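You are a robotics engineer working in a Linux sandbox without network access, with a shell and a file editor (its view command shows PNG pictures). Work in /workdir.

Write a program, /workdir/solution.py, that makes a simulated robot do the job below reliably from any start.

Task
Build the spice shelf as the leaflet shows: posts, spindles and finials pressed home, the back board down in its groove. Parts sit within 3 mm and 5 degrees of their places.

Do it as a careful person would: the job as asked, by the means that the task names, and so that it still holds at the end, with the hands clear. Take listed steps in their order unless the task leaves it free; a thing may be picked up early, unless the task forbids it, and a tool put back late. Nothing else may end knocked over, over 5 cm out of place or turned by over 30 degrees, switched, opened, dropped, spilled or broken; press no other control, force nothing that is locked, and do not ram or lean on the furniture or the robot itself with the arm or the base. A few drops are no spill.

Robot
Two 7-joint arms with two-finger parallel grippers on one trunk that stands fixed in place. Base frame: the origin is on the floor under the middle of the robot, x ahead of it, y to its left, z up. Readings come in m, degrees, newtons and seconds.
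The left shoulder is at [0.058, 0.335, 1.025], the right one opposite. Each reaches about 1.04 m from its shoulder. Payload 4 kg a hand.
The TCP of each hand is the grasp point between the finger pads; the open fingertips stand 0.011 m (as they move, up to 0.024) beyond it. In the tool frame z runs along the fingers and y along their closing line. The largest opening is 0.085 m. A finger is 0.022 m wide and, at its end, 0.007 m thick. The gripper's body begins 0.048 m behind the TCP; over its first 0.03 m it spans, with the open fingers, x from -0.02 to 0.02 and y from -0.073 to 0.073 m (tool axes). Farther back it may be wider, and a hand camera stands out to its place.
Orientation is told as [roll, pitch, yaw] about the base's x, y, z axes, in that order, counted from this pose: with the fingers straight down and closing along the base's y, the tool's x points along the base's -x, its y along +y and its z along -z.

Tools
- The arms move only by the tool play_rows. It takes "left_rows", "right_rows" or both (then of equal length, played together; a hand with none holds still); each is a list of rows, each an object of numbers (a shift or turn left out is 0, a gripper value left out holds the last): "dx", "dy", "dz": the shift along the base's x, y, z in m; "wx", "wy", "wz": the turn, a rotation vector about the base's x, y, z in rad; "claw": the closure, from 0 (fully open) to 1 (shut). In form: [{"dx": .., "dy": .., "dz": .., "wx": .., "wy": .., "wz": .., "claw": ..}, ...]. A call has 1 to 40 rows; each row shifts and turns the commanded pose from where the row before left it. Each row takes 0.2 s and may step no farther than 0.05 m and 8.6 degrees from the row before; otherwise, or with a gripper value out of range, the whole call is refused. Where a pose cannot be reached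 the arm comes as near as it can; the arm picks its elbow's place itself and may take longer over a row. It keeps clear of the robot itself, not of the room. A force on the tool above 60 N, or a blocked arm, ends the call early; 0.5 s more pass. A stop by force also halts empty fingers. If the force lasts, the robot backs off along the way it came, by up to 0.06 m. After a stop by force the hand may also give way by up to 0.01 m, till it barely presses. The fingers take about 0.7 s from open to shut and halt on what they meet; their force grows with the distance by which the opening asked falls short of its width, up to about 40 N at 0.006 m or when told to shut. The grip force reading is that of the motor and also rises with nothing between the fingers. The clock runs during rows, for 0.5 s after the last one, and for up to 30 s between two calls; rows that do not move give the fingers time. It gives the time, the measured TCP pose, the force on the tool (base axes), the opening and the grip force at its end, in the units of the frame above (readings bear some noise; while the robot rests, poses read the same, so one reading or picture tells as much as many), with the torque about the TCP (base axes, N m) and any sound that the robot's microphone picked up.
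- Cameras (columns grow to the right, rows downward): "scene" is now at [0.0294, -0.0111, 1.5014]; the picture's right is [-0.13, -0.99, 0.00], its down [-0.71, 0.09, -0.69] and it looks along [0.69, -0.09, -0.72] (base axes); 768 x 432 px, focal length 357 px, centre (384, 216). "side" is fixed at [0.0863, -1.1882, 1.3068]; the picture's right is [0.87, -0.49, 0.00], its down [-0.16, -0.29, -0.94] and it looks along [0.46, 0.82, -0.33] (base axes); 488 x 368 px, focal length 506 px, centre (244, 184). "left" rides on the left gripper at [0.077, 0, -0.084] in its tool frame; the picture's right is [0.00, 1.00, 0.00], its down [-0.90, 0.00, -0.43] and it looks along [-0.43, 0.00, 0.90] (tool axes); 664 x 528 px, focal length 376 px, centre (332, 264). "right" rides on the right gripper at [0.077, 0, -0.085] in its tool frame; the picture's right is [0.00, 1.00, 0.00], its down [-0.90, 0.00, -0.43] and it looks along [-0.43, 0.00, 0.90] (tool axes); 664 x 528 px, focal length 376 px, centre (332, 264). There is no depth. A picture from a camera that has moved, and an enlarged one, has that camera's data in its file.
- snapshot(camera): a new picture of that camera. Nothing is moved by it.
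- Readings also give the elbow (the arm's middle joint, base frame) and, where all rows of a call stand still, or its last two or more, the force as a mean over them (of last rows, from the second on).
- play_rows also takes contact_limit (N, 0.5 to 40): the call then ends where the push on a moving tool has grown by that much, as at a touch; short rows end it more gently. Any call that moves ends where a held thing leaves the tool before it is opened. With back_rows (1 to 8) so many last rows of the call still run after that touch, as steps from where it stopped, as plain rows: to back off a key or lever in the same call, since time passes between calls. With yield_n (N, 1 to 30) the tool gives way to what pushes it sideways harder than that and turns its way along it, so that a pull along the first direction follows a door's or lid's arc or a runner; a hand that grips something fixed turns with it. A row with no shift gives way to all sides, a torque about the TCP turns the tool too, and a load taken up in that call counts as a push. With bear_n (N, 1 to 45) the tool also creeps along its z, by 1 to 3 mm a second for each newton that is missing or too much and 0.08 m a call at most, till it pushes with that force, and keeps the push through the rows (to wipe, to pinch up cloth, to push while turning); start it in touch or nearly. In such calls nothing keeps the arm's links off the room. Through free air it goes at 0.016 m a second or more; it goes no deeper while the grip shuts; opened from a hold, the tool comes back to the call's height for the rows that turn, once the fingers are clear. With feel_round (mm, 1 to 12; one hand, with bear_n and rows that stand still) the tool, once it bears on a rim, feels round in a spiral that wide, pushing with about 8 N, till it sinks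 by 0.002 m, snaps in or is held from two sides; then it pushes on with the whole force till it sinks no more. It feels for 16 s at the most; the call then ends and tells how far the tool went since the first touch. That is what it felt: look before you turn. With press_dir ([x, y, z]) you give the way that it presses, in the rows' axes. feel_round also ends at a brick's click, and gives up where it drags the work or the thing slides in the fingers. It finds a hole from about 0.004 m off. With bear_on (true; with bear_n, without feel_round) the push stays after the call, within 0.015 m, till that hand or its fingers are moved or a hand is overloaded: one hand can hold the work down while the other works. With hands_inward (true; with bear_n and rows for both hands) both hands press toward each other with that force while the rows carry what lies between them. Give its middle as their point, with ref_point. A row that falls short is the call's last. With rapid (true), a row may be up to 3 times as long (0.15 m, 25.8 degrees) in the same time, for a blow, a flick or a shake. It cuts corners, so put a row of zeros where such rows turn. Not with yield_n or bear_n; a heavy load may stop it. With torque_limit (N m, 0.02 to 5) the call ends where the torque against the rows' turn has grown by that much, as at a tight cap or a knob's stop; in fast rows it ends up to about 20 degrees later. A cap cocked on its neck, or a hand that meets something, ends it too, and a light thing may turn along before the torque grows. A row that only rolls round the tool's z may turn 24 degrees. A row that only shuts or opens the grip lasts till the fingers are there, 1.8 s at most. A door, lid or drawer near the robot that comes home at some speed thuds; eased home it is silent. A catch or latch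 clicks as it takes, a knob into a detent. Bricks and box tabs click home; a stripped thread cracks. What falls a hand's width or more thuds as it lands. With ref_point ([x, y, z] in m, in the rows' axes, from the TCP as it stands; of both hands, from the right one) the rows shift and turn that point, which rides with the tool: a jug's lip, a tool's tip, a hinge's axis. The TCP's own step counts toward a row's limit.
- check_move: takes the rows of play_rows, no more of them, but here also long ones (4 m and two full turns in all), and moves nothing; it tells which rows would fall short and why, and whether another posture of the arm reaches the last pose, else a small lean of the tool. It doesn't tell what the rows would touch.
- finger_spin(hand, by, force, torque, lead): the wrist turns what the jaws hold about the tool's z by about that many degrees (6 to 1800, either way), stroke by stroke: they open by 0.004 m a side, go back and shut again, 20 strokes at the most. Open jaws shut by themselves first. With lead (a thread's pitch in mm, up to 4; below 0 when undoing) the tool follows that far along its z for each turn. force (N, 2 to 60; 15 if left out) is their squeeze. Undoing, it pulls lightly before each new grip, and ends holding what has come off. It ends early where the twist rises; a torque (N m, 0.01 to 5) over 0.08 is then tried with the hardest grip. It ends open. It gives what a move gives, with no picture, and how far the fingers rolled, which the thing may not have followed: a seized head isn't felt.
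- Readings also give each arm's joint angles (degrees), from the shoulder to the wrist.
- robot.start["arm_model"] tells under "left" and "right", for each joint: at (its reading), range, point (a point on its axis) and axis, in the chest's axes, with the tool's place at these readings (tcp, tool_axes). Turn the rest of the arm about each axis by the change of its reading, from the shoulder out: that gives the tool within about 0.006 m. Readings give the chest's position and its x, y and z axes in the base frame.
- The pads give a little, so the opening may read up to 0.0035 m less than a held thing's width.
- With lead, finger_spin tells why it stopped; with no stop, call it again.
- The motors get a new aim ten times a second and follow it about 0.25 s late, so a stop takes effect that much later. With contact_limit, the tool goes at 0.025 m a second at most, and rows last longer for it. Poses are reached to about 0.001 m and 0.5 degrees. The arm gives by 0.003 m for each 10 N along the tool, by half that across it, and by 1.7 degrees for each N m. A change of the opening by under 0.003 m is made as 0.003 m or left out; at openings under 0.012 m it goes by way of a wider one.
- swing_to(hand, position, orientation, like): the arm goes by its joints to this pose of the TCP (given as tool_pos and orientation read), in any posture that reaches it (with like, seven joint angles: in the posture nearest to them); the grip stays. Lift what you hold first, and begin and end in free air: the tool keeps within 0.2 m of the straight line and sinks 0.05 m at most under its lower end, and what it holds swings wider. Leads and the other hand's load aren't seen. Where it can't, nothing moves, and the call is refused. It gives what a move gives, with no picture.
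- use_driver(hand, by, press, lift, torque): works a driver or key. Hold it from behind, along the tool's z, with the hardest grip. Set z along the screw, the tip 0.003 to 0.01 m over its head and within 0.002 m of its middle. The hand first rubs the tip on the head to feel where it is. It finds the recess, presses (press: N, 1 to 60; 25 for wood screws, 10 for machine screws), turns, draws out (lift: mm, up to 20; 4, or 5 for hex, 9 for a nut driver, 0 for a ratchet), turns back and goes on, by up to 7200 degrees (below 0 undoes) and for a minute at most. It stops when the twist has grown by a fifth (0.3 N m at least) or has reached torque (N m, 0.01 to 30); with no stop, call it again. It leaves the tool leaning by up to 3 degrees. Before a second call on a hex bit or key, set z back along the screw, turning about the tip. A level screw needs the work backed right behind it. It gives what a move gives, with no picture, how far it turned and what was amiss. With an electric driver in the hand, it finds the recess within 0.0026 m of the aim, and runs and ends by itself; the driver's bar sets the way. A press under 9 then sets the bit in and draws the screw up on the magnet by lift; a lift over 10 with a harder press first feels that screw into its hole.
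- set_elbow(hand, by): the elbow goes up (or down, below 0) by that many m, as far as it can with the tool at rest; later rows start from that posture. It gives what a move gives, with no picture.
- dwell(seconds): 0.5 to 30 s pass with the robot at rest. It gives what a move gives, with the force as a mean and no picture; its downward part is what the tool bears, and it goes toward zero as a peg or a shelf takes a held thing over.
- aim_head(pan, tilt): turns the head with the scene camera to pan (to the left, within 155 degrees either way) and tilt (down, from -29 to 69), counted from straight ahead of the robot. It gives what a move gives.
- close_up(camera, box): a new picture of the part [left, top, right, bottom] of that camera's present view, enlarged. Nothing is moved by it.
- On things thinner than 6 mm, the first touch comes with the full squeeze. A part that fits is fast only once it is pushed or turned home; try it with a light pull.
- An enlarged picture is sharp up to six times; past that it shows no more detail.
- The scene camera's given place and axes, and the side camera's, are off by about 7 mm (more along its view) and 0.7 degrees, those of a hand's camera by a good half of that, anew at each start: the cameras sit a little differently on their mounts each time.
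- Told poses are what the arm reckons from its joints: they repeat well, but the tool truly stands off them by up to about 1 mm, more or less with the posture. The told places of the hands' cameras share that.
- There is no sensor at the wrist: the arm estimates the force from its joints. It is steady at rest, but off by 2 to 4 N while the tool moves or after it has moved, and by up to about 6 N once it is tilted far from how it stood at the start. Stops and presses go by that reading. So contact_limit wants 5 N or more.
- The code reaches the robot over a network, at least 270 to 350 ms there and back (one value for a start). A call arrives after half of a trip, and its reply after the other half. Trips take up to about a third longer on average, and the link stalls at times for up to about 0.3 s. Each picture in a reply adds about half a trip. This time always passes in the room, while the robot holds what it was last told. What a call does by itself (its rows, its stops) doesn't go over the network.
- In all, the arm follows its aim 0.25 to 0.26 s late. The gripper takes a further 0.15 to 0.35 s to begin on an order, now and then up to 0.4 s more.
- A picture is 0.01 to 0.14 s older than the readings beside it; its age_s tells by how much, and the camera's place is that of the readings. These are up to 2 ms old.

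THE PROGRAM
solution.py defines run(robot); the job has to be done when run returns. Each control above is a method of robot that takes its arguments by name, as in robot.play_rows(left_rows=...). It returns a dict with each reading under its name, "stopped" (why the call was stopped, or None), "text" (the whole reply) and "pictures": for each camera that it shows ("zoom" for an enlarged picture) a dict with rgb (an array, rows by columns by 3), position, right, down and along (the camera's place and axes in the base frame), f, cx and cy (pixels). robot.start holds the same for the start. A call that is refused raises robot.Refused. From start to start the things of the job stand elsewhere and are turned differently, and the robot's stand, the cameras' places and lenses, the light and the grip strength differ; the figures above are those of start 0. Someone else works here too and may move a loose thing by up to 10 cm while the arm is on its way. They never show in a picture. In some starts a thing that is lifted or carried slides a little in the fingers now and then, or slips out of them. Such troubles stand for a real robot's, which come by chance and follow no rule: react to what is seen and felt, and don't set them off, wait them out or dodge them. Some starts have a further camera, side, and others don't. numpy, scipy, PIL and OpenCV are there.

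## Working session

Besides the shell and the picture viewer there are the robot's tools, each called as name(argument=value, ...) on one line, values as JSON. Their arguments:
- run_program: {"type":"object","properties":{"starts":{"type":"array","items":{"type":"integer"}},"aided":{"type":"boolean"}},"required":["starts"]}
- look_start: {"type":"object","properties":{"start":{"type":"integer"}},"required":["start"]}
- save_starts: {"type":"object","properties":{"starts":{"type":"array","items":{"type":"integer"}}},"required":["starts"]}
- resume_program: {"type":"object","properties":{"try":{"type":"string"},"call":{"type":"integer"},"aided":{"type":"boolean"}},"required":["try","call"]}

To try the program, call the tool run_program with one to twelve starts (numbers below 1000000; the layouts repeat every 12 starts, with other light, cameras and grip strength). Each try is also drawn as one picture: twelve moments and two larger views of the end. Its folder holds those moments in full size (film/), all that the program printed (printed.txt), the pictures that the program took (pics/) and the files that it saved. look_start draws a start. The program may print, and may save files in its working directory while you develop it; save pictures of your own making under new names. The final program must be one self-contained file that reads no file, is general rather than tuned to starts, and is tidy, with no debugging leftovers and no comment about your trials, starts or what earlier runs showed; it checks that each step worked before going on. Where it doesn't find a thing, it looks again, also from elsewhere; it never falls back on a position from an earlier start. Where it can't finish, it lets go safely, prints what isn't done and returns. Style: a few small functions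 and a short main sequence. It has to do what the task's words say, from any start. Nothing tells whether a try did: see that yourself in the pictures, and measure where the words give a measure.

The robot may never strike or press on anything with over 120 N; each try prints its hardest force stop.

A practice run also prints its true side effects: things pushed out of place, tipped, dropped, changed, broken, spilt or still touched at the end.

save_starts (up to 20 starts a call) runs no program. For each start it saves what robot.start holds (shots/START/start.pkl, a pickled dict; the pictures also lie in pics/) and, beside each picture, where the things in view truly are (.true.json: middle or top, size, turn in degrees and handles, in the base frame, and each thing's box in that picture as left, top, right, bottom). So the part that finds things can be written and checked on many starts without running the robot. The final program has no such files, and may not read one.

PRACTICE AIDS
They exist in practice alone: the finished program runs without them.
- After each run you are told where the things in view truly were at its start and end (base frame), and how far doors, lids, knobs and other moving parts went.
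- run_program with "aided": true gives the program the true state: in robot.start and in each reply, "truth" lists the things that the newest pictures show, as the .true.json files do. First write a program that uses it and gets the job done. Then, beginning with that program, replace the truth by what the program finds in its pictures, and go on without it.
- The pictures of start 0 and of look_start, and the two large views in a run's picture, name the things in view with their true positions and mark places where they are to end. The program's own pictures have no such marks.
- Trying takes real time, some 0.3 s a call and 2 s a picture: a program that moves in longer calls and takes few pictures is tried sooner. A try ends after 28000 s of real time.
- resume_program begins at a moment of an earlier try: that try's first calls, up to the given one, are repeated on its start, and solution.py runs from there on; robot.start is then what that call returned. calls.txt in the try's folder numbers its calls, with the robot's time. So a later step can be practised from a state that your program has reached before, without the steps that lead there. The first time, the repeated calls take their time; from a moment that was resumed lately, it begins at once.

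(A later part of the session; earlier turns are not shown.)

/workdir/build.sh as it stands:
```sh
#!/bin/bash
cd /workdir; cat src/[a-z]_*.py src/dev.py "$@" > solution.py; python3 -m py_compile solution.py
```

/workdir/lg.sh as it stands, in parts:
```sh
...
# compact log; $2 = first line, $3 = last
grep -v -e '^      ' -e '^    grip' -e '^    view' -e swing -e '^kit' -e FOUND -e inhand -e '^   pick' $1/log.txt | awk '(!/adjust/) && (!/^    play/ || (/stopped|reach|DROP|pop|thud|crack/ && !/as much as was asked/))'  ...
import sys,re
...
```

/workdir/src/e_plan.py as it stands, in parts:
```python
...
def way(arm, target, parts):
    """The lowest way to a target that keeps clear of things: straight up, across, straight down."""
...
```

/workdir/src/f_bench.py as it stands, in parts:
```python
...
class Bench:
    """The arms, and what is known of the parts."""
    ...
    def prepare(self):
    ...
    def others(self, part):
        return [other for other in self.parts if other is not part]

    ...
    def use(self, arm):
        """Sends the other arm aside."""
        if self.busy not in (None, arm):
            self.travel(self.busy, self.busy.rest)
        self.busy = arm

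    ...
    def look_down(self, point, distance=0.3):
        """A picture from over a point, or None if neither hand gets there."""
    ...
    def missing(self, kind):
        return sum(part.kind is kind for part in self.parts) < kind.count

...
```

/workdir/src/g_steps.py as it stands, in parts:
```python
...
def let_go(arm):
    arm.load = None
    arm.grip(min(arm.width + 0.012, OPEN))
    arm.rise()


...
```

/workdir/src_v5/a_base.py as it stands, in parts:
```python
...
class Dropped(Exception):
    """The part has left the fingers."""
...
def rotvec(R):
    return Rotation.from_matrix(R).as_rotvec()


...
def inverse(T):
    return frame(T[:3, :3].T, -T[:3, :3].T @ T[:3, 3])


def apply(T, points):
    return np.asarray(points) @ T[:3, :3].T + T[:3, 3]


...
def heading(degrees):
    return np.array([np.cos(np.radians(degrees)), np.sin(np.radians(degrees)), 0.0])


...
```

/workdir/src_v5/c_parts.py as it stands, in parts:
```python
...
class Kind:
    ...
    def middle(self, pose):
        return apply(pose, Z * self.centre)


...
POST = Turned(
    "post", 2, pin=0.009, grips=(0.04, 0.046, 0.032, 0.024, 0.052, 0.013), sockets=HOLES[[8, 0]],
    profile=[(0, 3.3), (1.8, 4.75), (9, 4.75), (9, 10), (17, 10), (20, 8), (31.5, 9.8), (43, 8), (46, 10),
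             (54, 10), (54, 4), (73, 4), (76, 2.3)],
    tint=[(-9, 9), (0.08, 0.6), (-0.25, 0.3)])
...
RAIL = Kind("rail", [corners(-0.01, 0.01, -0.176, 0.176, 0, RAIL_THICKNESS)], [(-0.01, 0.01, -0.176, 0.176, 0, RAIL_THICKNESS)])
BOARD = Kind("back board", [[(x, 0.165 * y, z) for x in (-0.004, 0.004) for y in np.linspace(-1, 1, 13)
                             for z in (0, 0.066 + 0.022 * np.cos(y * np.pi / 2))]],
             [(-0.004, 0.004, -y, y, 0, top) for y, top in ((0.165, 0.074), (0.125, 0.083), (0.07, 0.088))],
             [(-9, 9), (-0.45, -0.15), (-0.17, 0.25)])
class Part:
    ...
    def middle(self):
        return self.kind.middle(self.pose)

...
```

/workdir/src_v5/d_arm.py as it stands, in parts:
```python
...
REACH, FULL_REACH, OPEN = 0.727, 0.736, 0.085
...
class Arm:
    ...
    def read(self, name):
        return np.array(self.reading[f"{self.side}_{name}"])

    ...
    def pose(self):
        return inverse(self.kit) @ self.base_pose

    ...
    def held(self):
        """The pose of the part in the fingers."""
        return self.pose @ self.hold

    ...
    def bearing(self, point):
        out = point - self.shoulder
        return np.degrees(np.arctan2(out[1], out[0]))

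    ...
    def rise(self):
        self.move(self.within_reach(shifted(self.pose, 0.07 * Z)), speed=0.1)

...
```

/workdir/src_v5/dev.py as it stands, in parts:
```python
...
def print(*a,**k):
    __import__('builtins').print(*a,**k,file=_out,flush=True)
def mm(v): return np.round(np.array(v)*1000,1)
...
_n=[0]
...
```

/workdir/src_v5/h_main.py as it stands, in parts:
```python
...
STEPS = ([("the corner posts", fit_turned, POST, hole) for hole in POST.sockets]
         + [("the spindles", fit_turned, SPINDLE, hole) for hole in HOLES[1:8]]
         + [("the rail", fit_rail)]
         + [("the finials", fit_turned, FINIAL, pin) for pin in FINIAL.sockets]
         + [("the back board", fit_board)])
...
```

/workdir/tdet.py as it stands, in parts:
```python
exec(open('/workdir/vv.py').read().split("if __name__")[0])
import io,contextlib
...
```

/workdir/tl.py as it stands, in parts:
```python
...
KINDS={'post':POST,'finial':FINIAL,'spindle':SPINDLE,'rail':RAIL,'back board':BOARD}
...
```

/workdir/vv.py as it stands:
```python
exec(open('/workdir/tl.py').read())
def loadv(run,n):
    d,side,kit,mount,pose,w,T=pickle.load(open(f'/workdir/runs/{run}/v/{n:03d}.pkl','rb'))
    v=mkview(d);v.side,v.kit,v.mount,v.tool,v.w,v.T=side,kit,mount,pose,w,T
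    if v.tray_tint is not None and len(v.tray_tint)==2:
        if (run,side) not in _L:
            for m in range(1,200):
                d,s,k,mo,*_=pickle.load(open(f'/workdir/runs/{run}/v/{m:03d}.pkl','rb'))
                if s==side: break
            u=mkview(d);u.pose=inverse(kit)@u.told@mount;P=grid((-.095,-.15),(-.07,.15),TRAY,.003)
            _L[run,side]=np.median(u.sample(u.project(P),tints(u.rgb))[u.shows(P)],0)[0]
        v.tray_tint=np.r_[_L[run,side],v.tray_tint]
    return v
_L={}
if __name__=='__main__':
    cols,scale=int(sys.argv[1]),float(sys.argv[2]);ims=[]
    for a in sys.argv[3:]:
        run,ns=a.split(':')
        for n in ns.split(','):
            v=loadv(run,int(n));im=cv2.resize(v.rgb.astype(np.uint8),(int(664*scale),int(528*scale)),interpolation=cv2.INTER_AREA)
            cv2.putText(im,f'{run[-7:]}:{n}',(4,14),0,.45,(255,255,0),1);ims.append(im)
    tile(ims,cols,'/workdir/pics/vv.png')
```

View /workdir/runs/020_start306/film.png

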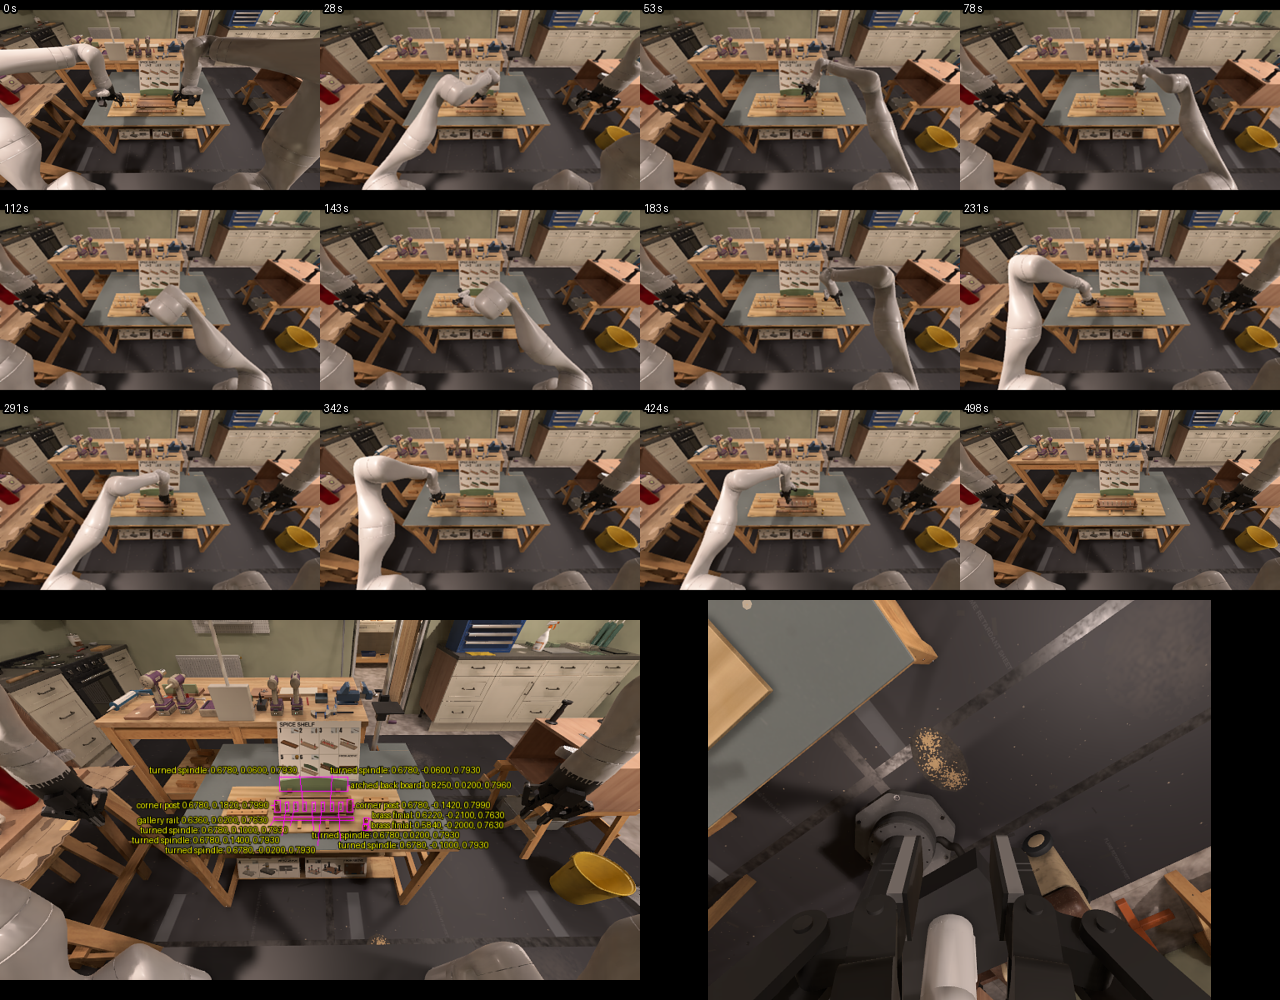

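```bash
cd /workdir && python3 - <<'EOF'
import pickle,json,glob
d=pickle.load(open('runs/020_start309/v/045.pkl','rb'))
for t in d[-1]:
    if 'spindle' in t['name'] and t['tilt']>3: print(t)
for s in range(12):
    for f in glob.glob(f'shots/{s}/pics/*side*.true.json')[:1]+glob.glob(f'shots/{s}/pics/*scene*.true.json')[:1]:
        T=json.load(open(f)); T=T if isinstance(T,list) else T.get('things',T)
        L=[t for t in T if 'leaflet' in t['name']]
        if L: print(s,L[0]['centre'],L[0].get('size'),L[0].get('yaw'));break
EOF
cat > exp12.py <<'EOF'

_rng=np.random.default_rng(None)
_N=[0];_ON=[True]
_travel=Bench.travel
def _drop(self,arm,poses,k):
    path=[arm.base_aim]+[arm.kit@T for T in poses[:k]][:38]
    rows=[dict(zip(("dx","dy","dz","wx","wy","wz"),np.r_[b[:3,3]-a[:3,3],rotvec(b[:3,:3]@a[:3,:3].T)].tolist())) for a,b in zip(path,path[1:])]
    rows[max(0,len(rows)-3)]['claw']=float(max(0,1-(arm.width+.02)/OPEN))
    part=arm.load
    arm.reading=arm.robot.play_rows(**{arm.side+'_rows':rows+[{},{}]});arm.base_aim=arm.base_pose
    at=arm.held[:3,3];print('\nINJECT',part.kind.name,mm(at).round(),k,len(poses))
    arm.load=None;arm.rise()
    views=[];others=self.others(part);keep=self.parts;self.parts=others
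    def shot(p,d):
        for dd in (d,d+.04):
            if self.look_down(np.array(p,float),dd): views.append(_n[0]);return True
    if part.kind is RAIL:
        for p in [(-.08,0),(-.2,0),(.02,0),(-.12,.12),(-.12,-.12)]: shot(p+(0,),.28)
    elif part.kind is BOARD:
        for p in [(.05,0),(-.08,0),(.03,.14),(.03,-.14)]: shot(p+(0.03,),.3)
    else:
        shot(at*(1,1,0),.3)
        T=[apply(inverse(self.busy.kit),t['centre']) for t in self.busy.truth if part.kind.name in t['name']]
        far=lambda c:min([np.linalg.norm(c-p.middle) for p in others if p.kind is part.kind]+[1])
        if T and far(c:=max(T,key=far))>.015:
            c=c*(1,1,0)+np.r_[_rng.normal(0,.008,2),0];b=self.busy.bearing(c)
            for o in (0*Z,.09*heading(b+105),.09*heading(b-105)): shot(c+o,.22)
    self.parts=keep
    pickle.dump((part.kind.name,views,[(p.kind.name,p.pose,p.built) for p in others],at),open('v/%03d.data'%_n[0],'wb'))
    print('DATA',part.kind.name,views)
    raise Dropped('practice')
def _travel2(self,arm,target):
    if arm.load and np.linalg.norm((target-arm.pose)[:3,3])>.04:
        poses=way(arm,target,self.others(arm.load));kind=arm.load.kind
        if not isinstance(kind,Turned):
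            _drop(self,arm,poses,int(_rng.integers(3,len(poses)+3)))
        elif _N[0]<5 and np.linalg.norm((arm.picked-arm.pose)[:3,3])<.005 and _rng.random()<(.25 if kind is POST else .5):
            _N[0]+=1;_drop(self,arm,poses,int(_rng.integers(4,min(len(poses),18)+2)))
    _travel(self,arm,target)
Bench.travel=_travel2
def run(robot):
    bench=Bench(robot);bench.prepare()
    for name,step,*a in STEPS:
        if name=='the finials': continue
        try: step(bench,*a)
        except (Unfinished,Dropped,robot.Refused,AttributeError) as e:
            print('\nRESULT fail',name,e)
            if bench.busy.load: let_go(bench.busy)
            if a:
                a[0].count-=bench.missing(a[0])
                bench.parts=[p for p in bench.parts if p.built or p.kind is not a[0] or p.pose[2,2]>.99 or a[0] is POST]
                a[0].count=min(a[0].count,sum(p.kind is a[0] for p in bench.parts))
    bench.use(None)
EOF
./build.sh exp12.py
```

```text
{'name': 'turned spindle', 'centre': [0.679, 0.195, 0.787], 'size': [0.013, 0.013, 0.063], 'yaw': -163.0, 'tilt': 17, 'foot_top_z': [0.755, 0.82]}
7 [0.828, 0.658, 0.873] [0.42, 0.193, 0.265] -38.0
```

run_program(starts=[400,401,402,403,404,405,406,407,408,409,410,411], aided=true)

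```text
start 400: the program ran to its end; ended at 1218 s after 571 calls; force stops 0; side effects: none; picture: runs/021_start400/film.png
truly, at the start (base frame, m): gallery rail middle [0.605, -0.03, 0.77], turned -90.0 degrees; arched back board middle [0.825, -0.03, 0.796], turned -90.0 degrees; turned spindle middle [0.675, 0.34, 0.786], turned -90.0 degrees; turned spindle middle [0.675, 0.294, 0.786], turned -90.0 degrees; turned spindle middle [0.675, 0.248, 0.786], turned -90.0 degrees; turned spindle middle [0.675, 0.202, 0.786], turned -90.0 degrees; turned spindle middle [0.75, 0.317, 0.786], turned -90.0 degrees; turned spindle middle [0.75, 0.271, 0.786], turned -90.0 degrees; turned spindle middle [0.75, 0.225, 0.786], turned -90.0 degrees; corner post middle [0.842, -0.239, 0.762], turned 142.0 degrees; brass finial middle [0.514, -0.22, 0.75], turned 90.0 degrees; corner post middle [0.785, -0.429, 0.762], turned 4.0 degrees; brass finial middle [0.646, -0.257, 0.763], turned 108.0 degrees; oak shelf board middle [0.715, -0.03, 0.761], turned -90.0 degrees; shelf kit board middle [0.715, -0.03, 0.756], turned -90.0 degrees
truly, at the end (base frame, m): gallery rail middle [0.598, -0.03, 0.77], turned -86.0 degrees; arched back board middle [0.732, -0.034, 0.774], turned -90.0 degrees; turned spindle middle [0.677, -0.031, 0.793], turned -105.0 degrees; turned spindle middle [0.677, -0.111, 0.793], turned -150.0 degrees; turned spindle middle [0.634, -0.042, 0.758], turned 148.0 degrees; turned spindle middle [0.631, -0.004, 0.758], turned 168.0 degrees; turned spindle middle [0.677, 0.009, 0.793], turned -129.0 degrees; turned spindle middle [0.677, -0.071, 0.793], turned -159.0 degrees; turned spindle middle [0.677, -0.151, 0.793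], turned -149.0 degrees; corner post middle [0.677, 0.131, 0.799], turned -65.0 degrees; brass finial middle [0.514, -0.22, 0.75], turned 90.0 degrees; corner post middle [0.627, -0.376, 0.762], turned -127.0 degrees; brass finial middle [0.646, -0.257, 0.763], turned 108.0 degrees; lettered mug middle [0.44, 0.995, 0.978], turned -38.0 degrees

start 401: the program ran to its end; ended at 806 s after 403 calls; force stops 0; side effects: spice post0 on the floor; picture: runs/021_start401/film.png
truly, at the start (base frame, m): gallery rail middle [0.52, 0.406, 0.77], turned -45.0 degrees; arched back board middle [0.675, 0.562, 0.796], turned -45.0 degrees; turned spindle middle [0.308, 0.718, 0.786], turned -45.0 degrees; turned spindle middle [0.34, 0.685, 0.786], turned -45.0 degrees; turned spindle middle [0.373, 0.653, 0.786], turned -45.0 degrees; turned spindle middle [0.405, 0.62, 0.786], turned -45.0 degrees; turned spindle middle [0.377, 0.754, 0.786], turned -45.0 degrees; turned spindle middle [0.41, 0.722, 0.786], turned -45.0 degrees; turned spindle middle [0.442, 0.689, 0.786], turned -45.0 degrees; corner post middle [0.856, 0.369, 0.762], turned 122.0 degrees; brass finial middle [0.692, 0.235, 0.763], turned 135.0 degrees; corner post middle [0.905, 0.345, 0.762], turned -154.0 degrees; brass finial middle [0.718, 0.315, 0.763], turned 54.0 degrees; oak shelf board middle [0.598, 0.484, 0.761], turned -45.0 degrees; shelf kit board middle [0.598, 0.484, 0.756], turned -45.0 degrees
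truly, at the end (base frame, m): gallery rail middle [0.521, 0.406, 0.77], turned -45.0 degrees; arched back board middle [0.675, 0.562, 0.796], turned -45.0 degrees; turned spindle middle [0.356, 0.663, 0.77], turned -145.0 degrees; turned spindle middle [0.404, 0.567, 0.758], turned -104.0 degrees; turned spindle middle [0.627, 0.401, 0.793], turned -103.0 degrees; turned spindle middle [0.656, 0.372, 0.793], turned -44.0 degrees; turned spindle middle [0.377, 0.755, 0.786], turned -63.0 degrees; turned spindle middle [0.543, 0.485, 0.793], turned -116.0 degrees; turned spindle middle [0.599, 0.429, 0.793], turned -64.0 degrees; corner post middle [0.442, -0.288, 0.012], turned 20.0 degrees; brass finial middle [0.692, 0.235, 0.763], turned 135.0 degrees; corner post middle [0.456, 0.572, 0.799], turned 10.0 degrees; brass finial middle [0.719, 0.315, 0.763], turned 54.0 degrees; oak shelf board middle [0.598, 0.484, 0.761], turned -45.0 degrees; shelf kit board middle [0.598, 0.484, 0.756], turned -45.0 degrees

start 402: the program ran to its end; ended at 1049 s after 462 calls; force stops 0; side effects: none; picture: runs/021_start402/film.png
truly, at the start (base frame, m): gallery rail middle [0.605, 0.02, 0.77], turned -90.0 degrees; arched back board middle [0.825, 0.02, 0.796], turned -90.0 degrees; turned spindle middle [0.675, 0.39, 0.786], turned -90.0 degrees; turned spindle middle [0.675, 0.344, 0.786], turned -90.0 degrees; turned spindle middle [0.675, 0.298, 0.786], turned -90.0 degrees; turned spindle middle [0.675, 0.252, 0.786], turned -90.0 degrees; turned spindle middle [0.75, 0.367, 0.786], turned -90.0 degrees; turned spindle middle [0.75, 0.321, 0.786], turned -90.0 degrees; turned spindle middle [0.75, 0.275, 0.786], turned -90.0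 degrees; corner post middle [0.84, -0.182, 0.762], turned -32.0 degrees; brass finial middle [0.584, -0.2, 0.763], turned -177.0 degrees; corner post middle [0.761, -0.362, 0.762], turned 52.0 degrees; brass finial middle [0.622, -0.21, 0.763], turned 71.0 degrees
truly, at the end (base frame, m): gallery rail middle [0.632, 0.019, 0.77], turned -91.0 degrees; arched back board middle [0.76, 0.021, 0.774], turned -90.0 degrees; turned spindle middle [0.635, 0.049, 0.758], turned 159.0 degrees; turned spindle middle [0.678, -0.02, 0.793], turned -160.0 degrees; turned spindle middle [0.648, -0.047, 0.758], turned 178.0 degrees; turned spindle middle [0.678, -0.1, 0.793], turned -44.0 degrees; turned spindle middle [0.678, 0.06, 0.793], turned -130.0 degrees; turned spindle middle [0.678, 0.02, 0.793], turned -160.0 degrees; turned spindle middle [0.678, -0.06, 0.793], turned -160.0 degrees; corner post middle [0.678, 0.182, 0.799], turned -154.0 degrees; brass finial middle [0.584, -0.2, 0.763], turned -177.0 degrees; corner post middle [0.678, -0.142, 0.799], turned 66.0 degrees; brass finial middle [0.622, -0.21, 0.763], turned 71.0 degrees

start 403: the program ran to its end; ended at 642 s after 309 calls; force stops 0; side effects: none; picture: runs/021_start403/film.png
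truly, at the start (base frame, m): gallery rail middle [0.52, 0.406, 0.77], turned -45.0 degrees; arched back board middle [0.675, 0.562, 0.796], turned -45.0 degrees; turned spindle middle [0.308, 0.718, 0.786], turned -45.0 degrees; turned spindle middle [0.34, 0.685, 0.786], turned -45.0 degrees; turned spindle middle [0.373, 0.653, 0.786], turned -45.0 degrees; turned spindle middle [0.405, 0.62, 0.786], turned -45.0 degrees; turned spindle middle [0.377, 0.754, 0.786], turned -45.0 degrees; turned spindle middle [0.41, 0.722, 0.786], turned -45.0 degrees; turned spindle middle [0.442, 0.689, 0.786], turned -45.0 degrees; corner post middle [0.845, 0.38, 0.762], turned -149.0 degrees; brass finial middle [0.695, 0.269, 0.763], turned 133.0 degrees; corner post middle [0.926, 0.263, 0.762], turned -149.0 degrees; brass finial middle [0.691, 0.21, 0.763], turned -1.0 degrees
truly, at the end (base frame, m): gallery rail middle [0.521, 0.408, 0.77], turned -46.0 degrees; arched back board middle [0.625, 0.503, 0.774], turned -41.0 degrees; turned spindle middle [0.571, 0.458, 0.793], turned -118.0 degrees; turned spindle middle [0.6, 0.429, 0.793], turned -147.0 degrees; turned spindle middle [0.656, 0.373, 0.793], turned -148.0 degrees; turned spindle middle [0.622, 0.323, 0.758], turned 47.0 degrees; turned spindle middle [0.543, 0.486, 0.793], turned -118.0 degrees; turned spindle middle [0.534, 0.422, 0.758], turned 35.0 degrees; turned spindle middle [0.628, 0.401, 0.793], turned -110.0 degrees; corner post middle [0.456, 0.572, 0.799], turned -139.0 degrees; brass finial middle [0.695, 0.269, 0.763], turned 133.0 degrees; corner post middle [0.686, 0.343, 0.799], turned -155.0 degrees; brass finial middle [0.691, 0.21, 0.763], turned -1.0 degrees; oak shelf board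 middle [0.598, 0.485, 0.761], turned -45.0 degrees; shelf kit board middle [0.598, 0.484, 0.756], turned -45.0 degrees
truly, parts that move: laser bracket slides from 0 (shut) to 160 (open) mm: -0 at the start, -0 to -0 on the way, -0 at the end

start 404: the program ran to its end; ended at 1219 s after 522 calls; force stops 0; side effects: none; picture: runs/021_start404/film.png
truly, at the start (base frame, m): gallery rail middle [0.605, -0.08, 0.77], turned -90.0 degrees; arched back board middle [0.825, -0.08, 0.796], turned -90.0 degrees; turned spindle middle [0.675, 0.29, 0.786], turned -90.0 degrees; turned spindle middle [0.675, 0.244, 0.786], turned -90.0 degrees; turned spindle middle [0.675, 0.198, 0.786], turned -90.0 degrees; turned spindle middle [0.675, 0.152, 0.786], turned -90.0 degrees; turned spindle middle [0.75, 0.267, 0.786], turned -90.0 degrees; turned spindle middle [0.75, 0.221, 0.786], turned -90.0 degrees; turned spindle middle [0.75, 0.175, 0.786], turned -90.0 degrees; corner post middle [0.84, -0.38, 0.762], turned 162.0 degrees; brass finial middle [0.597, -0.281, 0.763], turned -70.0 degrees; corner post middle [0.807, -0.411, 0.762], turned -127.0 degrees; brass finial middle [0.705, -0.315, 0.763], turned -178.0 degrees; lettered mug middle [0.44, 0.945, 0.978], turned -38.0 degrees; water bottle middle [0.581, 0.964, 1.046], turned 20.0 degrees; oak shelf board middle [0.715, -0.08, 0.761], turned -90.0 degrees
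truly, at the end (base frame, m): gallery rail middle [0.603, -0.078, 0.77], turned -90.0 degrees; arched back board middle [0.732, -0.082, 0.774], turned -90.0 degrees; turned spindle middle [0.677, -0.001, 0.793], turned -130.0 degrees; turned spindle middle [0.677, -0.041, 0.793], turned -60.0 degrees; turned spindle middle [0.677, -0.081, 0.793], turned -86.0 degrees; turned spindle middle [0.625, 0.015, 0.758], turned -74.0 degrees; turned spindle middle [0.677, 0.039, 0.793], turned -147.0 degrees; turned spindle middle [0.75, 0.22, 0.786], turned -89.0 degrees; turned spindle middle [0.677, -0.121, 0.793], turned -149.0 degrees; corner post middle [0.677, 0.081, 0.799], turned 175.0 degrees; brass finial middle [0.597, -0.281, 0.763], turned -70.0 degrees; corner post middle [0.677, -0.243, 0.799], turned -93.0 degrees; brass finial middle [0.705, -0.315, 0.763], turned -177.0 degrees; lettered mug middle [0.44, 0.945, 0.978], turned -38.0 degrees; water bottle middle [0.581, 0.964, 1.046], turned 20.0 degrees

start 405: the program ran to its end; ended at 755 s after 367 calls; force stops 0; side effects: none; picture: runs/021_start405/film.png
truly, at the start (base frame, m): gallery rail middle [0.605, -0.03, 0.77], turned -90.0 degrees; arched back board middle [0.825, -0.03, 0.796], turned -90.0 degrees; turned spindle middle [0.675, 0.34, 0.786], turned -90.0 degrees; turned spindle middle [0.675, 0.294, 0.786], turned -90.0 degrees; turned spindle middle [0.675, 0.248, 0.786], turned -90.0 degrees; turned spindle middle [0.675, 0.202, 0.786], turned -90.0 degrees; turned spindle middle [0.75, 0.317, 0.786], turned -90.0 degrees; turned spindle middle [0.75, 0.271, 0.786], turned -90.0 degrees; turned spindle middle [0.75, 0.225, 0.786], turned -90.0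 degrees; corner post middle [0.815, -0.225, 0.762], turned 169.0 degrees; brass finial middle [0.521, -0.019, 0.75], turned -111.0 degrees; corner post middle [0.782, -0.35, 0.762], turned -146.0 degrees; brass finial middle [0.67, -0.36, 0.763], turned -90.0 degrees; lettered mug middle [0.44, 0.995, 0.978], turned -38.0 degrees; water bottle middle [0.581, 1.014, 1.046], turned 20.0 degrees; oak shelf board middle [0.715, -0.03, 0.761], turned -90.0 degrees
truly, at the end (base frame, m): gallery rail middle [0.654, -0.029, 0.773], turned -90.0 degrees; arched back board middle [0.729, -0.031, 0.774], turned -90.0 degrees; turned spindle middle [0.678, 0.05, 0.793], turned -164.0 degrees; turned spindle middle [0.678, -0.03, 0.793], turned -160.0 degrees; turned spindle middle [0.677, -0.11, 0.793], turned -152.0 degrees; turned spindle middle [0.677, -0.15, 0.793], turned -180.0 degrees; turned spindle middle [0.678, 0.09, 0.793], turned -160.0 degrees; turned spindle middle [0.678, 0.01, 0.793], turned -160.0 degrees; turned spindle middle [0.677, -0.07, 0.793], turned -160.0 degrees; corner post middle [0.678, 0.132, 0.799], turned -35.0 degrees; brass finial middle [0.521, -0.019, 0.75], turned -111.0 degrees; corner post middle [0.677, -0.192, 0.799], turned 56.0 degrees; brass finial middle [0.67, -0.36, 0.763], turned -90.0 degrees; lettered mug middle [0.44, 0.995, 0.978], turned -38.0 degrees

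start 406: the program ran to its end; ended at 1279 s after 575 calls; force stops 0; side effects: none; picture: runs/021_start406/film.png
truly, at the start (base frame, m): gallery rail middle [0.605, -0.03, 0.77], turned -90.0 degrees; arched back board middle [0.825, -0.03, 0.796], turned -90.0 degrees; turned spindle middle [0.675, 0.34, 0.786], turned -90.0 degrees; turned spindle middle [0.675, 0.294, 0.786], turned -90.0 degrees; turned spindle middle [0.675, 0.248, 0.786], turned -90.0 degrees; turned spindle middle [0.675, 0.202, 0.786], turned -90.0 degrees; turned spindle middle [0.75, 0.317, 0.786], turned -90.0 degrees; turned spindle middle [0.75, 0.271, 0.786], turned -90.0 degrees; turned spindle middle [0.75, 0.225, 0.786], turned -90.0 degrees; corner post middle [0.739, -0.259, 0.762], turned 30.0 degrees; brass finial middle [0.576, -0.281, 0.763], turned 103.0 degrees; corner post middle [0.814, -0.345, 0.762], turned 154.0 degrees; brass finial middle [0.633, -0.299, 0.763], turned -27.0 degrees; oak shelf board middle [0.715, -0.03, 0.761], turned -90.0 degrees; shelf kit board middle [0.715, -0.03, 0.756], turned -90.0 degrees
truly, at the end (base frame, m): gallery rail middle [0.637, -0.03, 0.764], turned -90.0 degrees; arched back board middle [0.732, -0.032, 0.774], turned -88.0 degrees; turned spindle middle [0.677, 0.01, 0.793], turned -130.0 degrees; turned spindle middle [0.677, -0.07, 0.793], turned -162.0 degrees; turned spindle middle [0.677, -0.15, 0.793], turned -152.0 degrees; turned spindle middle [0.677, 0.09, 0.793], turned 75.0 degrees; turned spindle middle [0.677, 0.05, 0.793], turned -130.0 degrees; turned spindle middle [0.677, -0.03, 0.793], turned -161.0 degrees; turned spindle middle [0.677, -0.11, 0.793], turned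 -150.0 degrees; corner post middle [0.677, -0.192, 0.799], turned 124.0 degrees; brass finial middle [0.576, -0.281, 0.763], turned 103.0 degrees; corner post middle [0.677, 0.132, 0.799], turned 97.0 degrees; brass finial middle [0.633, -0.299, 0.763], turned -26.0 degrees; lettered mug middle [0.44, 0.995, 0.978], turned -38.0 degrees
truly, parts that move: laser bracket slides from 0 (shut) to 160 (open) mm: -0 at the start, -0 to -0 on the way, -0 at the end

start 407: the program ran to its end; ended at 823 s after 402 calls; force stops 0; side effects: none; picture: runs/021_start407/film.png
truly, at the start (base frame, m): gallery rail middle [0.605, -0.03, 0.77], turned -90.0 degrees; arched back board middle [0.825, -0.03, 0.796], turned -90.0 degrees; turned spindle middle [0.675, 0.34, 0.786], turned -90.0 degrees; turned spindle middle [0.675, 0.294, 0.786], turned -90.0 degrees; turned spindle middle [0.675, 0.248, 0.786], turned -90.0 degrees; turned spindle middle [0.675, 0.202, 0.786], turned -90.0 degrees; turned spindle middle [0.75, 0.317, 0.786], turned -90.0 degrees; turned spindle middle [0.75, 0.271, 0.786], turned -90.0 degrees; turned spindle middle [0.75, 0.225, 0.786], turned -90.0 degrees; corner post middle [0.798, -0.221, 0.762], turned -112.0 degrees; brass finial middle [0.597, -0.288, 0.763], turned 7.0 degrees; corner post middle [0.768, -0.416, 0.762], turned 6.0 degrees; brass finial middle [0.619, -0.242, 0.763], turned -147.0 degrees; oak shelf board middle [0.715, -0.03, 0.761], turned -90.0 degrees; shelf kit board middle [0.715, -0.03, 0.756], turned -90.0 degrees
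truly, at the end (base frame, m): gallery rail middle [0.61, -0.029, 0.77], turned -90.0 degrees; arched back board middle [0.735, -0.029, 0.814], turned -90.0 degrees; turned spindle middle [0.678, 0.05, 0.793], turned -150.0 degrees; turned spindle middle [0.678, -0.03, 0.793], turned -159.0 degrees; turned spindle middle [0.678, -0.11, 0.793], turned -152.0 degrees; turned spindle middle [0.678, -0.15, 0.793], turned 76.0 degrees; turned spindle middle [0.678, 0.09, 0.793], turned -160.0 degrees; turned spindle middle [0.678, 0.01, 0.793], turned 175.0 degrees; turned spindle middle [0.678, -0.07, 0.793], turned -160.0 degrees; corner post middle [0.678, -0.192, 0.799], turned 146.0 degrees; brass finial middle [0.597, -0.288, 0.763], turned 8.0 degrees; corner post middle [0.678, 0.132, 0.799], turned -155.0 degrees; brass finial middle [0.619, -0.242, 0.763], turned -147.0 degrees; lettered mug middle [0.44, 0.995, 0.978], turned -38.0 degrees
truly, parts that move: laser bracket slides from 0 (shut) to 160 (open) mm: -0 at the start, -0 to -0 on the way, -0 at the end

start 408: the program ran to its end; ended at 2792 s after 997 calls; force stops 0; side effects: spice spindle3 on the floor; picture: runs/021_start408/film.png
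truly, at the start (base frame, m): gallery rail middle [0.605, -0.13, 0.77], turned -90.0 degrees; arched back board middle [0.825, -0.13, 0.796], turned -90.0 degrees; turned spindle middle [0.675, 0.24, 0.786], turned -90.0 degrees; turned spindle middle [0.675, 0.194, 0.786], turned -90.0 degrees; turned spindle middle [0.675, 0.148, 0.786], turned -90.0 degrees; turned spindle middle [0.675, 0.102, 0.786], turned -90.0 degrees; turned spindle middle [0.75, 0.217, 0.786], turned -90.0 degrees; turned spindle middle [0.75, 0.171, 0.786], turned -90.0 degrees; turned spindle middle [0.75, 0.125, 0.786], turned -90.0 degrees; corner post middle [0.77, -0.358, 0.762], turned 177.0 degrees; brass finial middle [0.685, -0.37, 0.763], turned -143.0 degrees; corner post middle [0.825, -0.482, 0.762], turned -111.0 degrees; brass finial middle [0.511, -0.237, 0.75], turned 35.0 degrees; oak shelf board middle [0.715, -0.13, 0.761], turned -90.0 degrees; shelf kit board middle [0.715, -0.13, 0.756], turned -90.0 degrees
truly, at the end (base frame, m): gallery rail middle [0.637, -0.131, 0.764], turned -90.0 degrees; arched back board middle [0.731, -0.132, 0.774], turned -90.0 degrees; turned spindle middle [0.677, -0.17, 0.793], turned -153.0 degrees; turned spindle middle [0.677, -0.05, 0.793], turned 175.0 degrees; turned spindle middle [0.677, -0.25, 0.793], turned -163.0 degrees; turned spindle middle [0.267, -0.035, 0.008], turned 69.0 degrees; turned spindle middle [0.677, -0.13, 0.793], turned -116.0 degrees; turned spindle middle [0.677, -0.21, 0.793], turned -151.0 degrees; turned spindle middle [0.677, -0.09, 0.793], turned -25.0 degrees; corner post middle [0.677, 0.032, 0.799], turned 180.0 degrees; brass finial middle [0.685, -0.37, 0.763], turned -143.0 degrees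; corner post middle [0.677, -0.292, 0.799], turned -111.0 degrees; brass finial middle [0.511, -0.237, 0.75], turned 35.0 degrees; lettered mug middle [0.44, 0.895, 0.978], turned -38.0 degrees
truly, parts that move: laser bracket slides from 0 (shut) to 160 (open) mm: -0 at the start, -0 to -0 on the way, -0 at the end

start 409: the program ran to its end; ended at 1053 s after 487 calls; force stops 0; side effects: none; picture: runs/021_start409/film.png
truly, at the start (base frame, m): gallery rail middle [0.605, -0.03, 0.77], turned -90.0 degrees; arched back board middle [0.825, -0.03, 0.796], turned -90.0 degrees; turned spindle middle [0.675, 0.34, 0.786], turned -90.0 degrees; turned spindle middle [0.675, 0.294, 0.786], turned -90.0 degrees; turned spindle middle [0.675, 0.248, 0.786], turned -90.0 degrees; turned spindle middle [0.675, 0.202, 0.786], turned -90.0 degrees; turned spindle middle [0.75, 0.317, 0.786], turned -90.0 degrees; turned spindle middle [0.75, 0.271, 0.786], turned -90.0 degrees; turned spindle middle [0.75, 0.225, 0.786], turned -90.0 degrees; corner post middle [0.788, -0.261, 0.762], turned -67.0 degrees; brass finial middle [0.58, -0.295, 0.763], turned -64.0 degrees; corner post middle [0.831, -0.405, 0.762], turned 158.0 degrees; brass finial middle [0.73, -0.253, 0.763], turned 152.0 degrees; oak shelf board middle [0.715, -0.03, 0.761], turned -90.0 degrees; shelf kit board middle [0.715, -0.03, 0.756], turned -90.0 degrees
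truly, at the end (base frame, m): gallery rail middle [0.601, -0.032, 0.77], turned -92.0 degrees; arched back board middle [0.735, -0.029, 0.774], turned -91.0 degrees; turned spindle middle [0.677, 0.01, 0.793], turned -130.0 degrees; turned spindle middle [0.677, -0.07, 0.793], turned -160.0 degrees; turned spindle middle [0.648, -0.103, 0.758], turned 5.0 degrees; turned spindle middle [0.677, -0.15, 0.793], turned 177.0 degrees; turned spindle middle [0.677, 0.05, 0.793], turned -68.0 degrees; turned spindle middle [0.677, -0.03, 0.793], turned -161.0 degrees; turned spindle middle [0.677, -0.11, 0.793], turned -149.0 degrees; corner post middle [0.677, 0.132, 0.799], turned -62.0 degrees; brass finial middle [0.58, -0.295, 0.763], turned -64.0 degrees; corner post middle [0.677, -0.192, 0.799], turned 112.0 degrees; brass finial middle [0.73, -0.253, 0.763], turned 152.0 degrees; lettered mug middle [0.44, 0.995, 0.978], turned -38.0 degrees
truly, parts that move: laser bracket slides from 0 (shut) to 160 (open) mm: -0 at the start, -0 to -0 on the way, -0 at the end; laser pole crank turns from 0 (shut) to 2880 (open) degrees: -0 at the start, -0 to -0 on the way, -0 at the end

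start 410: the program ran to its end; ended at 998 s after 476 calls; force stops 0; side effects: none; picture: runs/021_start410/film.png
truly, at the start (base frame, m): gallery rail middle [0.605, -0.03, 0.77], turned -90.0 degrees; arched back board middle [0.825, -0.03, 0.796], turned -90.0 degrees; turned spindle middle [0.675, 0.34, 0.786], turned -90.0 degrees; turned spindle middle [0.675, 0.294, 0.786], turned -90.0 degrees; turned spindle middle [0.675, 0.248, 0.786], turned -90.0 degrees; turned spindle middle [0.675, 0.202, 0.786], turned -90.0 degrees; turned spindle middle [0.75, 0.317, 0.786], turned -90.0 degrees; turned spindle middle [0.75, 0.271, 0.786], turned -90.0 degrees; turned spindle middle [0.75, 0.225, 0.786], turned -90.0 degrees; corner post middle [0.737, -0.248, 0.762], turned 45.0 degrees; brass finial middle [0.517, -0.315, 0.75], turned -88.0 degrees; corner post middle [0.773, -0.434, 0.762], turned 141.0 degrees; brass finial middle [0.613, -0.292, 0.763], turned -148.0 degrees; oak shelf board middle [0.715, -0.03, 0.761], turned -90.0 degrees; shelf kit board middle [0.715, -0.03, 0.756], turned -90.0 degrees
truly, at the end (base frame, m): gallery rail middle [0.606, -0.03, 0.77], turned -91.0 degrees; arched back board middle [0.757, -0.031, 0.804], turned -90.0 degrees; turned spindle middle [0.678, 0.01, 0.793], turned -75.0 degrees; turned spindle middle [0.678, -0.07, 0.793], turned -159.0 degrees; turned spindle middle [0.678, 0.09, 0.793], turned -45.0 degrees; turned spindle middle [0.678, -0.15, 0.793], turned 178.0 degrees; turned spindle middle [0.678, 0.05, 0.793], turned -131.0 degrees; turned spindle middle [0.678, -0.03, 0.793], turned -160.0 degrees; turned spindle middle [0.678, -0.11, 0.793], turned -115.0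 degrees; corner post middle [0.678, 0.132, 0.799], turned 171.0 degrees; brass finial middle [0.517, -0.315, 0.75], turned -88.0 degrees; corner post middle [0.678, -0.192, 0.799], turned -15.0 degrees; brass finial middle [0.613, -0.292, 0.763], turned -148.0 degrees; lettered mug middle [0.44, 0.995, 0.978], turned -38.0 degrees

start 411: the program ran to its end; ended at 729 s after 348 calls; force stops 0; side effects: none; picture: runs/021_start411/film.png
truly, at the start (base frame, m): gallery rail middle [0.605, -0.03, 0.77], turned -90.0 degrees; arched back board middle [0.825, -0.03, 0.796], turned -90.0 degrees; turned spindle middle [0.675, 0.34, 0.786], turned -90.0 degrees; turned spindle middle [0.675, 0.294, 0.786], turned -90.0 degrees; turned spindle middle [0.675, 0.248, 0.786], turned -90.0 degrees; turned spindle middle [0.675, 0.202, 0.786], turned -90.0 degrees; turned spindle middle [0.75, 0.317, 0.786], turned -90.0 degrees; turned spindle middle [0.75, 0.271, 0.786], turned -90.0 degrees; turned spindle middle [0.75, 0.225, 0.786], turned -90.0 degrees; corner post middle [0.773, -0.259, 0.762], turned 31.0 degrees; brass finial middle [0.592, -0.266, 0.763], turned -162.0 degrees; corner post middle [0.788, -0.389, 0.762], turned 91.0 degrees; brass finial middle [0.703, -0.298, 0.763], turned 18.0 degrees; oak shelf board middle [0.715, -0.03, 0.761], turned -90.0 degrees; shelf kit board middle [0.715, -0.03, 0.756], turned -90.0 degrees
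truly, at the end (base frame, m): gallery rail middle [0.605, -0.03, 0.77], turned -88.0 degrees; arched back board middle [0.75, -0.03, 0.804], turned -90.0 degrees; turned spindle middle [0.678, 0.009, 0.793], turned -130.0 degrees; turned spindle middle [0.678, -0.071, 0.793], turned -160.0 degrees; turned spindle middle [0.678, -0.151, 0.793], turned -149.0 degrees; turned spindle middle [0.616, 0.074, 0.758], turned -180.0 degrees; turned spindle middle [0.678, 0.049, 0.793], turned -131.0 degrees; turned spindle middle [0.678, -0.031, 0.793], turned -160.0 degrees; turned spindle middle [0.678, -0.111, 0.793], turned -149.0 degrees; corner post middle [0.678, 0.131, 0.799], turned -4.0 degrees; brass finial middle [0.592, -0.266, 0.763], turned -162.0 degrees; corner post middle [0.749, -1.803, 0.012], turned -102.0 degrees; brass finial middle [0.703, -0.298, 0.763], turned 18.0 degrees; lettered mug middle [0.44, 0.995, 0.978], turned -38.0 degrees
```

```bash
cd /workdir && cat > /tmp/sum.py <<'EOF'
import sys,re,glob,pickle
exec(open('/workdir/vv.py').read().split("if __name__")[0])
P_=__import__('builtins').print
for d in sorted(glob.glob(f'/workdir/runs/{sys.argv[1]}_start*')):
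    run=d.split('/')[-1];L=open(d+'/log.txt').read()
    out=[]
    for f in sorted(glob.glob(d+'/v/*.data')):
        name,views,others,at=pickle.load(open(f,'rb'))
        v=loadv(run,views[-1]) if views else None
        T=[(apply(inverse(v.kit),t['centre']),t) for t in v.T if name in t['name']] if v else []
        far=lambda c:min([np.linalg.norm(c[0]-KINDS[n].middle(p)) for n,p,b in others if n==name]+[1])
        s='?'
        if T and far(c:=max(T,key=far))>.015: s='%s t%d'%(mm(c[0]).round().astype(int),c[1]['tilt'])
        out.append('%s@%d %s->%s'%(name[0],views[0] if views else 0,mm(at).round().astype(int),s))
    P_(run[-3:],re.sub(r'\[ +','[',re.sub(r' +',' ','; '.join(out))),'| real drops',L.count('DROPPED'),'shoves',L.count('stroke'),'|',re.findall('RESULT fail the \S+ (.*)',L)[:2])
EOF
python3 /tmp/sum.py 021
```

```text
400 p@10 [102 -74 91]->[83 -191 -8] t90; p@16 [-55 -316 72]->[-30 -265 -8] t90; s@47 [-78 -71 85]->[-80 -58 -12] t90; s@53 [-65 63 46]->[-68 39 -11] t90; s@60 [-68 -24 85]->[-82 -13 -11] t90; r@115 [-118 1 73]->[-118 0 1] t0; b@122 [20 0 15]->[16 -4 4] t90 | real drops 0 shoves 10 | ["posts a post won't go in", "a spindle won't go in"]
401 p@9 [-81 -326 53]->[-656 -440 -758] t90; s@53 [-44 226 86]->[-42 277 16] t0; s@66 [-50 117 85]->[-80 195 -12] t90; s@77 [-45 282 86]->[-79 195 -12] t90; s@85 [34 348 52]->[34 348 16] t0; r@97 [-92 0 76]->[-110 -2 0] t0 | real drops 0 shoves 0 | ["posts something is in the arm's way", "something is in the arm's way"]
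402 s@20 [-45 158 85]->[-100 180 -11] t90; s@31 [-64 -58 68]->[-64 -67 -11] t90; s@47 [-53 66 51]->[-75 29 -11] t90; r@88 [-37 0 80]->[-83 0 1] t180; b@95 [51 0 20]->[45 2 5] t90 | real drops 0 shoves 15 | ["a spindle won't go in", 'no spindle can be found']
403 s@18 [-52 -94 51]->[-97 -132 -12] t90; s@30 [-33 14 16]->[-12 61 6] t90; s@37 [-18 72 26]->[-14 65 6] t90; s@50 [-53 25 36]->[-96 -2 -12] t90; r@65 [-109 1 64]->[-109 2 0] t0; b@72 [20 0 20]->[30 -5 4] t90 | real drops 0 shoves 0 | ['no spindle can be gripped', 'no spindle can be found']
404 p@16 [-98 -248 6]->[-81 -217 -8] t90; s@28 [-57 75 85]->[-80 86 1] t56; s@49 [-65 74 85]->[-81 88 1] t56; s@73 [-48 241 86]->[-62 96 2] t82; s@87 [36 300 86]->[-82 87 1] t56; r@99 [-74 1 84]->[-112 2 0] t0; b@106 [20 0 15]->[17 -1 4] t90 | real drops 0 shoves 0 | ["a spindle won't go in", "a spindle won't go in"]
405 p@13 [-66 -263 73]->[-55 -234 -8] t90; p@20 [-84 -19 20]->[-81 -18 -8] t90; p@26 [-66 -262 17]->[-71 -232 -8] t90; p@38 [-78 -182 46]->[-64 -222 -8] t90; p@45 [-96 -155 33]->[-65 -209 -8] t90; r@76 [-38 0 80]->[-62 1 3] t35; b@83 [21 0 15]->[14 -1 4] t90 | real drops 0 shoves 0 | ['practice', 'board practice']
406 p@11 [-101 4 24]->[-72 28 -7] t90; p@41 [-93 158 33]->[-95 164 -8] t90; p@47 [-92 158 17]->[-96 167 -8] t90; s@62 [-50 134 85]->[-92 194 -12] t90; s@69 [-33 15 59]->[-71 44 -11] t90; r@114 [-38 0 80]->[-79 0 -6] t141; b@121 [20 0 15]->[17 -1 5] t90 | real drops 0 shoves 16 | ['practice', 'board practice']
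407 p@12 [-102 73 24]->[-78 53 -8] t90; s@31 [-73 14 85]->[-44 58 6] t90; s@37 [-76 -232 98]->[-67 -209 -12] t90; s@44 [-112 -77 24]->[-78 -126 -12] t90; s@50 [-68 -304 49]->[-74 -275 -12] t90; r@78 [-63 0 79]->[-106 2 0] t0; b@85 [20 0 15]->[19 1 44] t0 | real drops 0 shoves 1 | ['practice', 'board practice']
408 p@14 [-14 92 14]->[-25 72 10] t90; s@32 [-60 77 84]->[-447 97 -762] t90; s@66 [-38 64 46]->[-449 98 -762] t90; s@85 [-36 53 87]->[-448 98 -762] t90; s@108 [-85 -63 55]->[-448 98 -762] t90; r@336 [-39 0 80]->[-78 0 -6] t141; b@343 [19 0 15]->[15 -1 4] t90 | real drops 1 shoves 11 | ['no spindle can be found', 'practice']
409 s@22 [-49 221 75]->[-43 228 0] t90; s@32 [-77 94 74]->[-87 123 6] t68; s@38 [-51 -71 83]->[-81 -35 -12] t90; s@57 [-65 103 67]->[-48 89 6] t90; r@96 [-113 -1 84]->[-114 -2 0] t0; b@103 [21 1 16]->[20 0 4] t90 | real drops 0 shoves 15 | ["a spindle won't go in", 'practice']
410 s@24 [-79 -6 75]->[-94 -6 -12] t90; s@31 [5 171 26]->[16 192 0] t60; s@37 [-38 216 53]->[5 206 -11] t90; s@54 [-49 268 75]->[-46 271 1] t90; s@60 [-47 228 31]->[-71 235 -4] t109; r@92 [-87 0 77]->[-110 0 0] t0; b@99 [20 1 15]->[41 -1 34] t5 | real drops 0 shoves 7 | ['practice', 'board practice']
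411 p@11 [-102 53 22]->[-70 58 -8] t90; p@17 [-78 -298 22]->[-67 -183 -8] t90; p@27 [-9 -394 22]->[27 -1773 -758] t90; s@40 [-54 131 86]->[-70 210 -12] t90; s@47 [-86 21 53]->[-99 103 -12] t90; r@74 [-110 0 74]->[-110 1 0] t0; b@81 [21 1 16]->[33 1 34] t5 | real drops 0 shoves 0 | ['posts no post can be found', 'no spindle can be gripped']/tmp/sum.py:15: SyntaxWarning: invalid escape sequence '\S'
  P_(run[-3:],re.sub(r'\[ +','[',re.sub(r' +',' ','; '.join(out))),'| real drops',L.count('DROPPED'),'shoves',L.count('stroke'),'|',re.findall('RESULT fail the \S+ (.*)',L)[:2])
```

```bash
cd /workdir
cp /tmp/sum.py sum.py; python3 vv.py 3 0.62 021_start405:76,77,78 021_start406:114,115,116 021_start404:28,29,30
```

```text
(no output)
```

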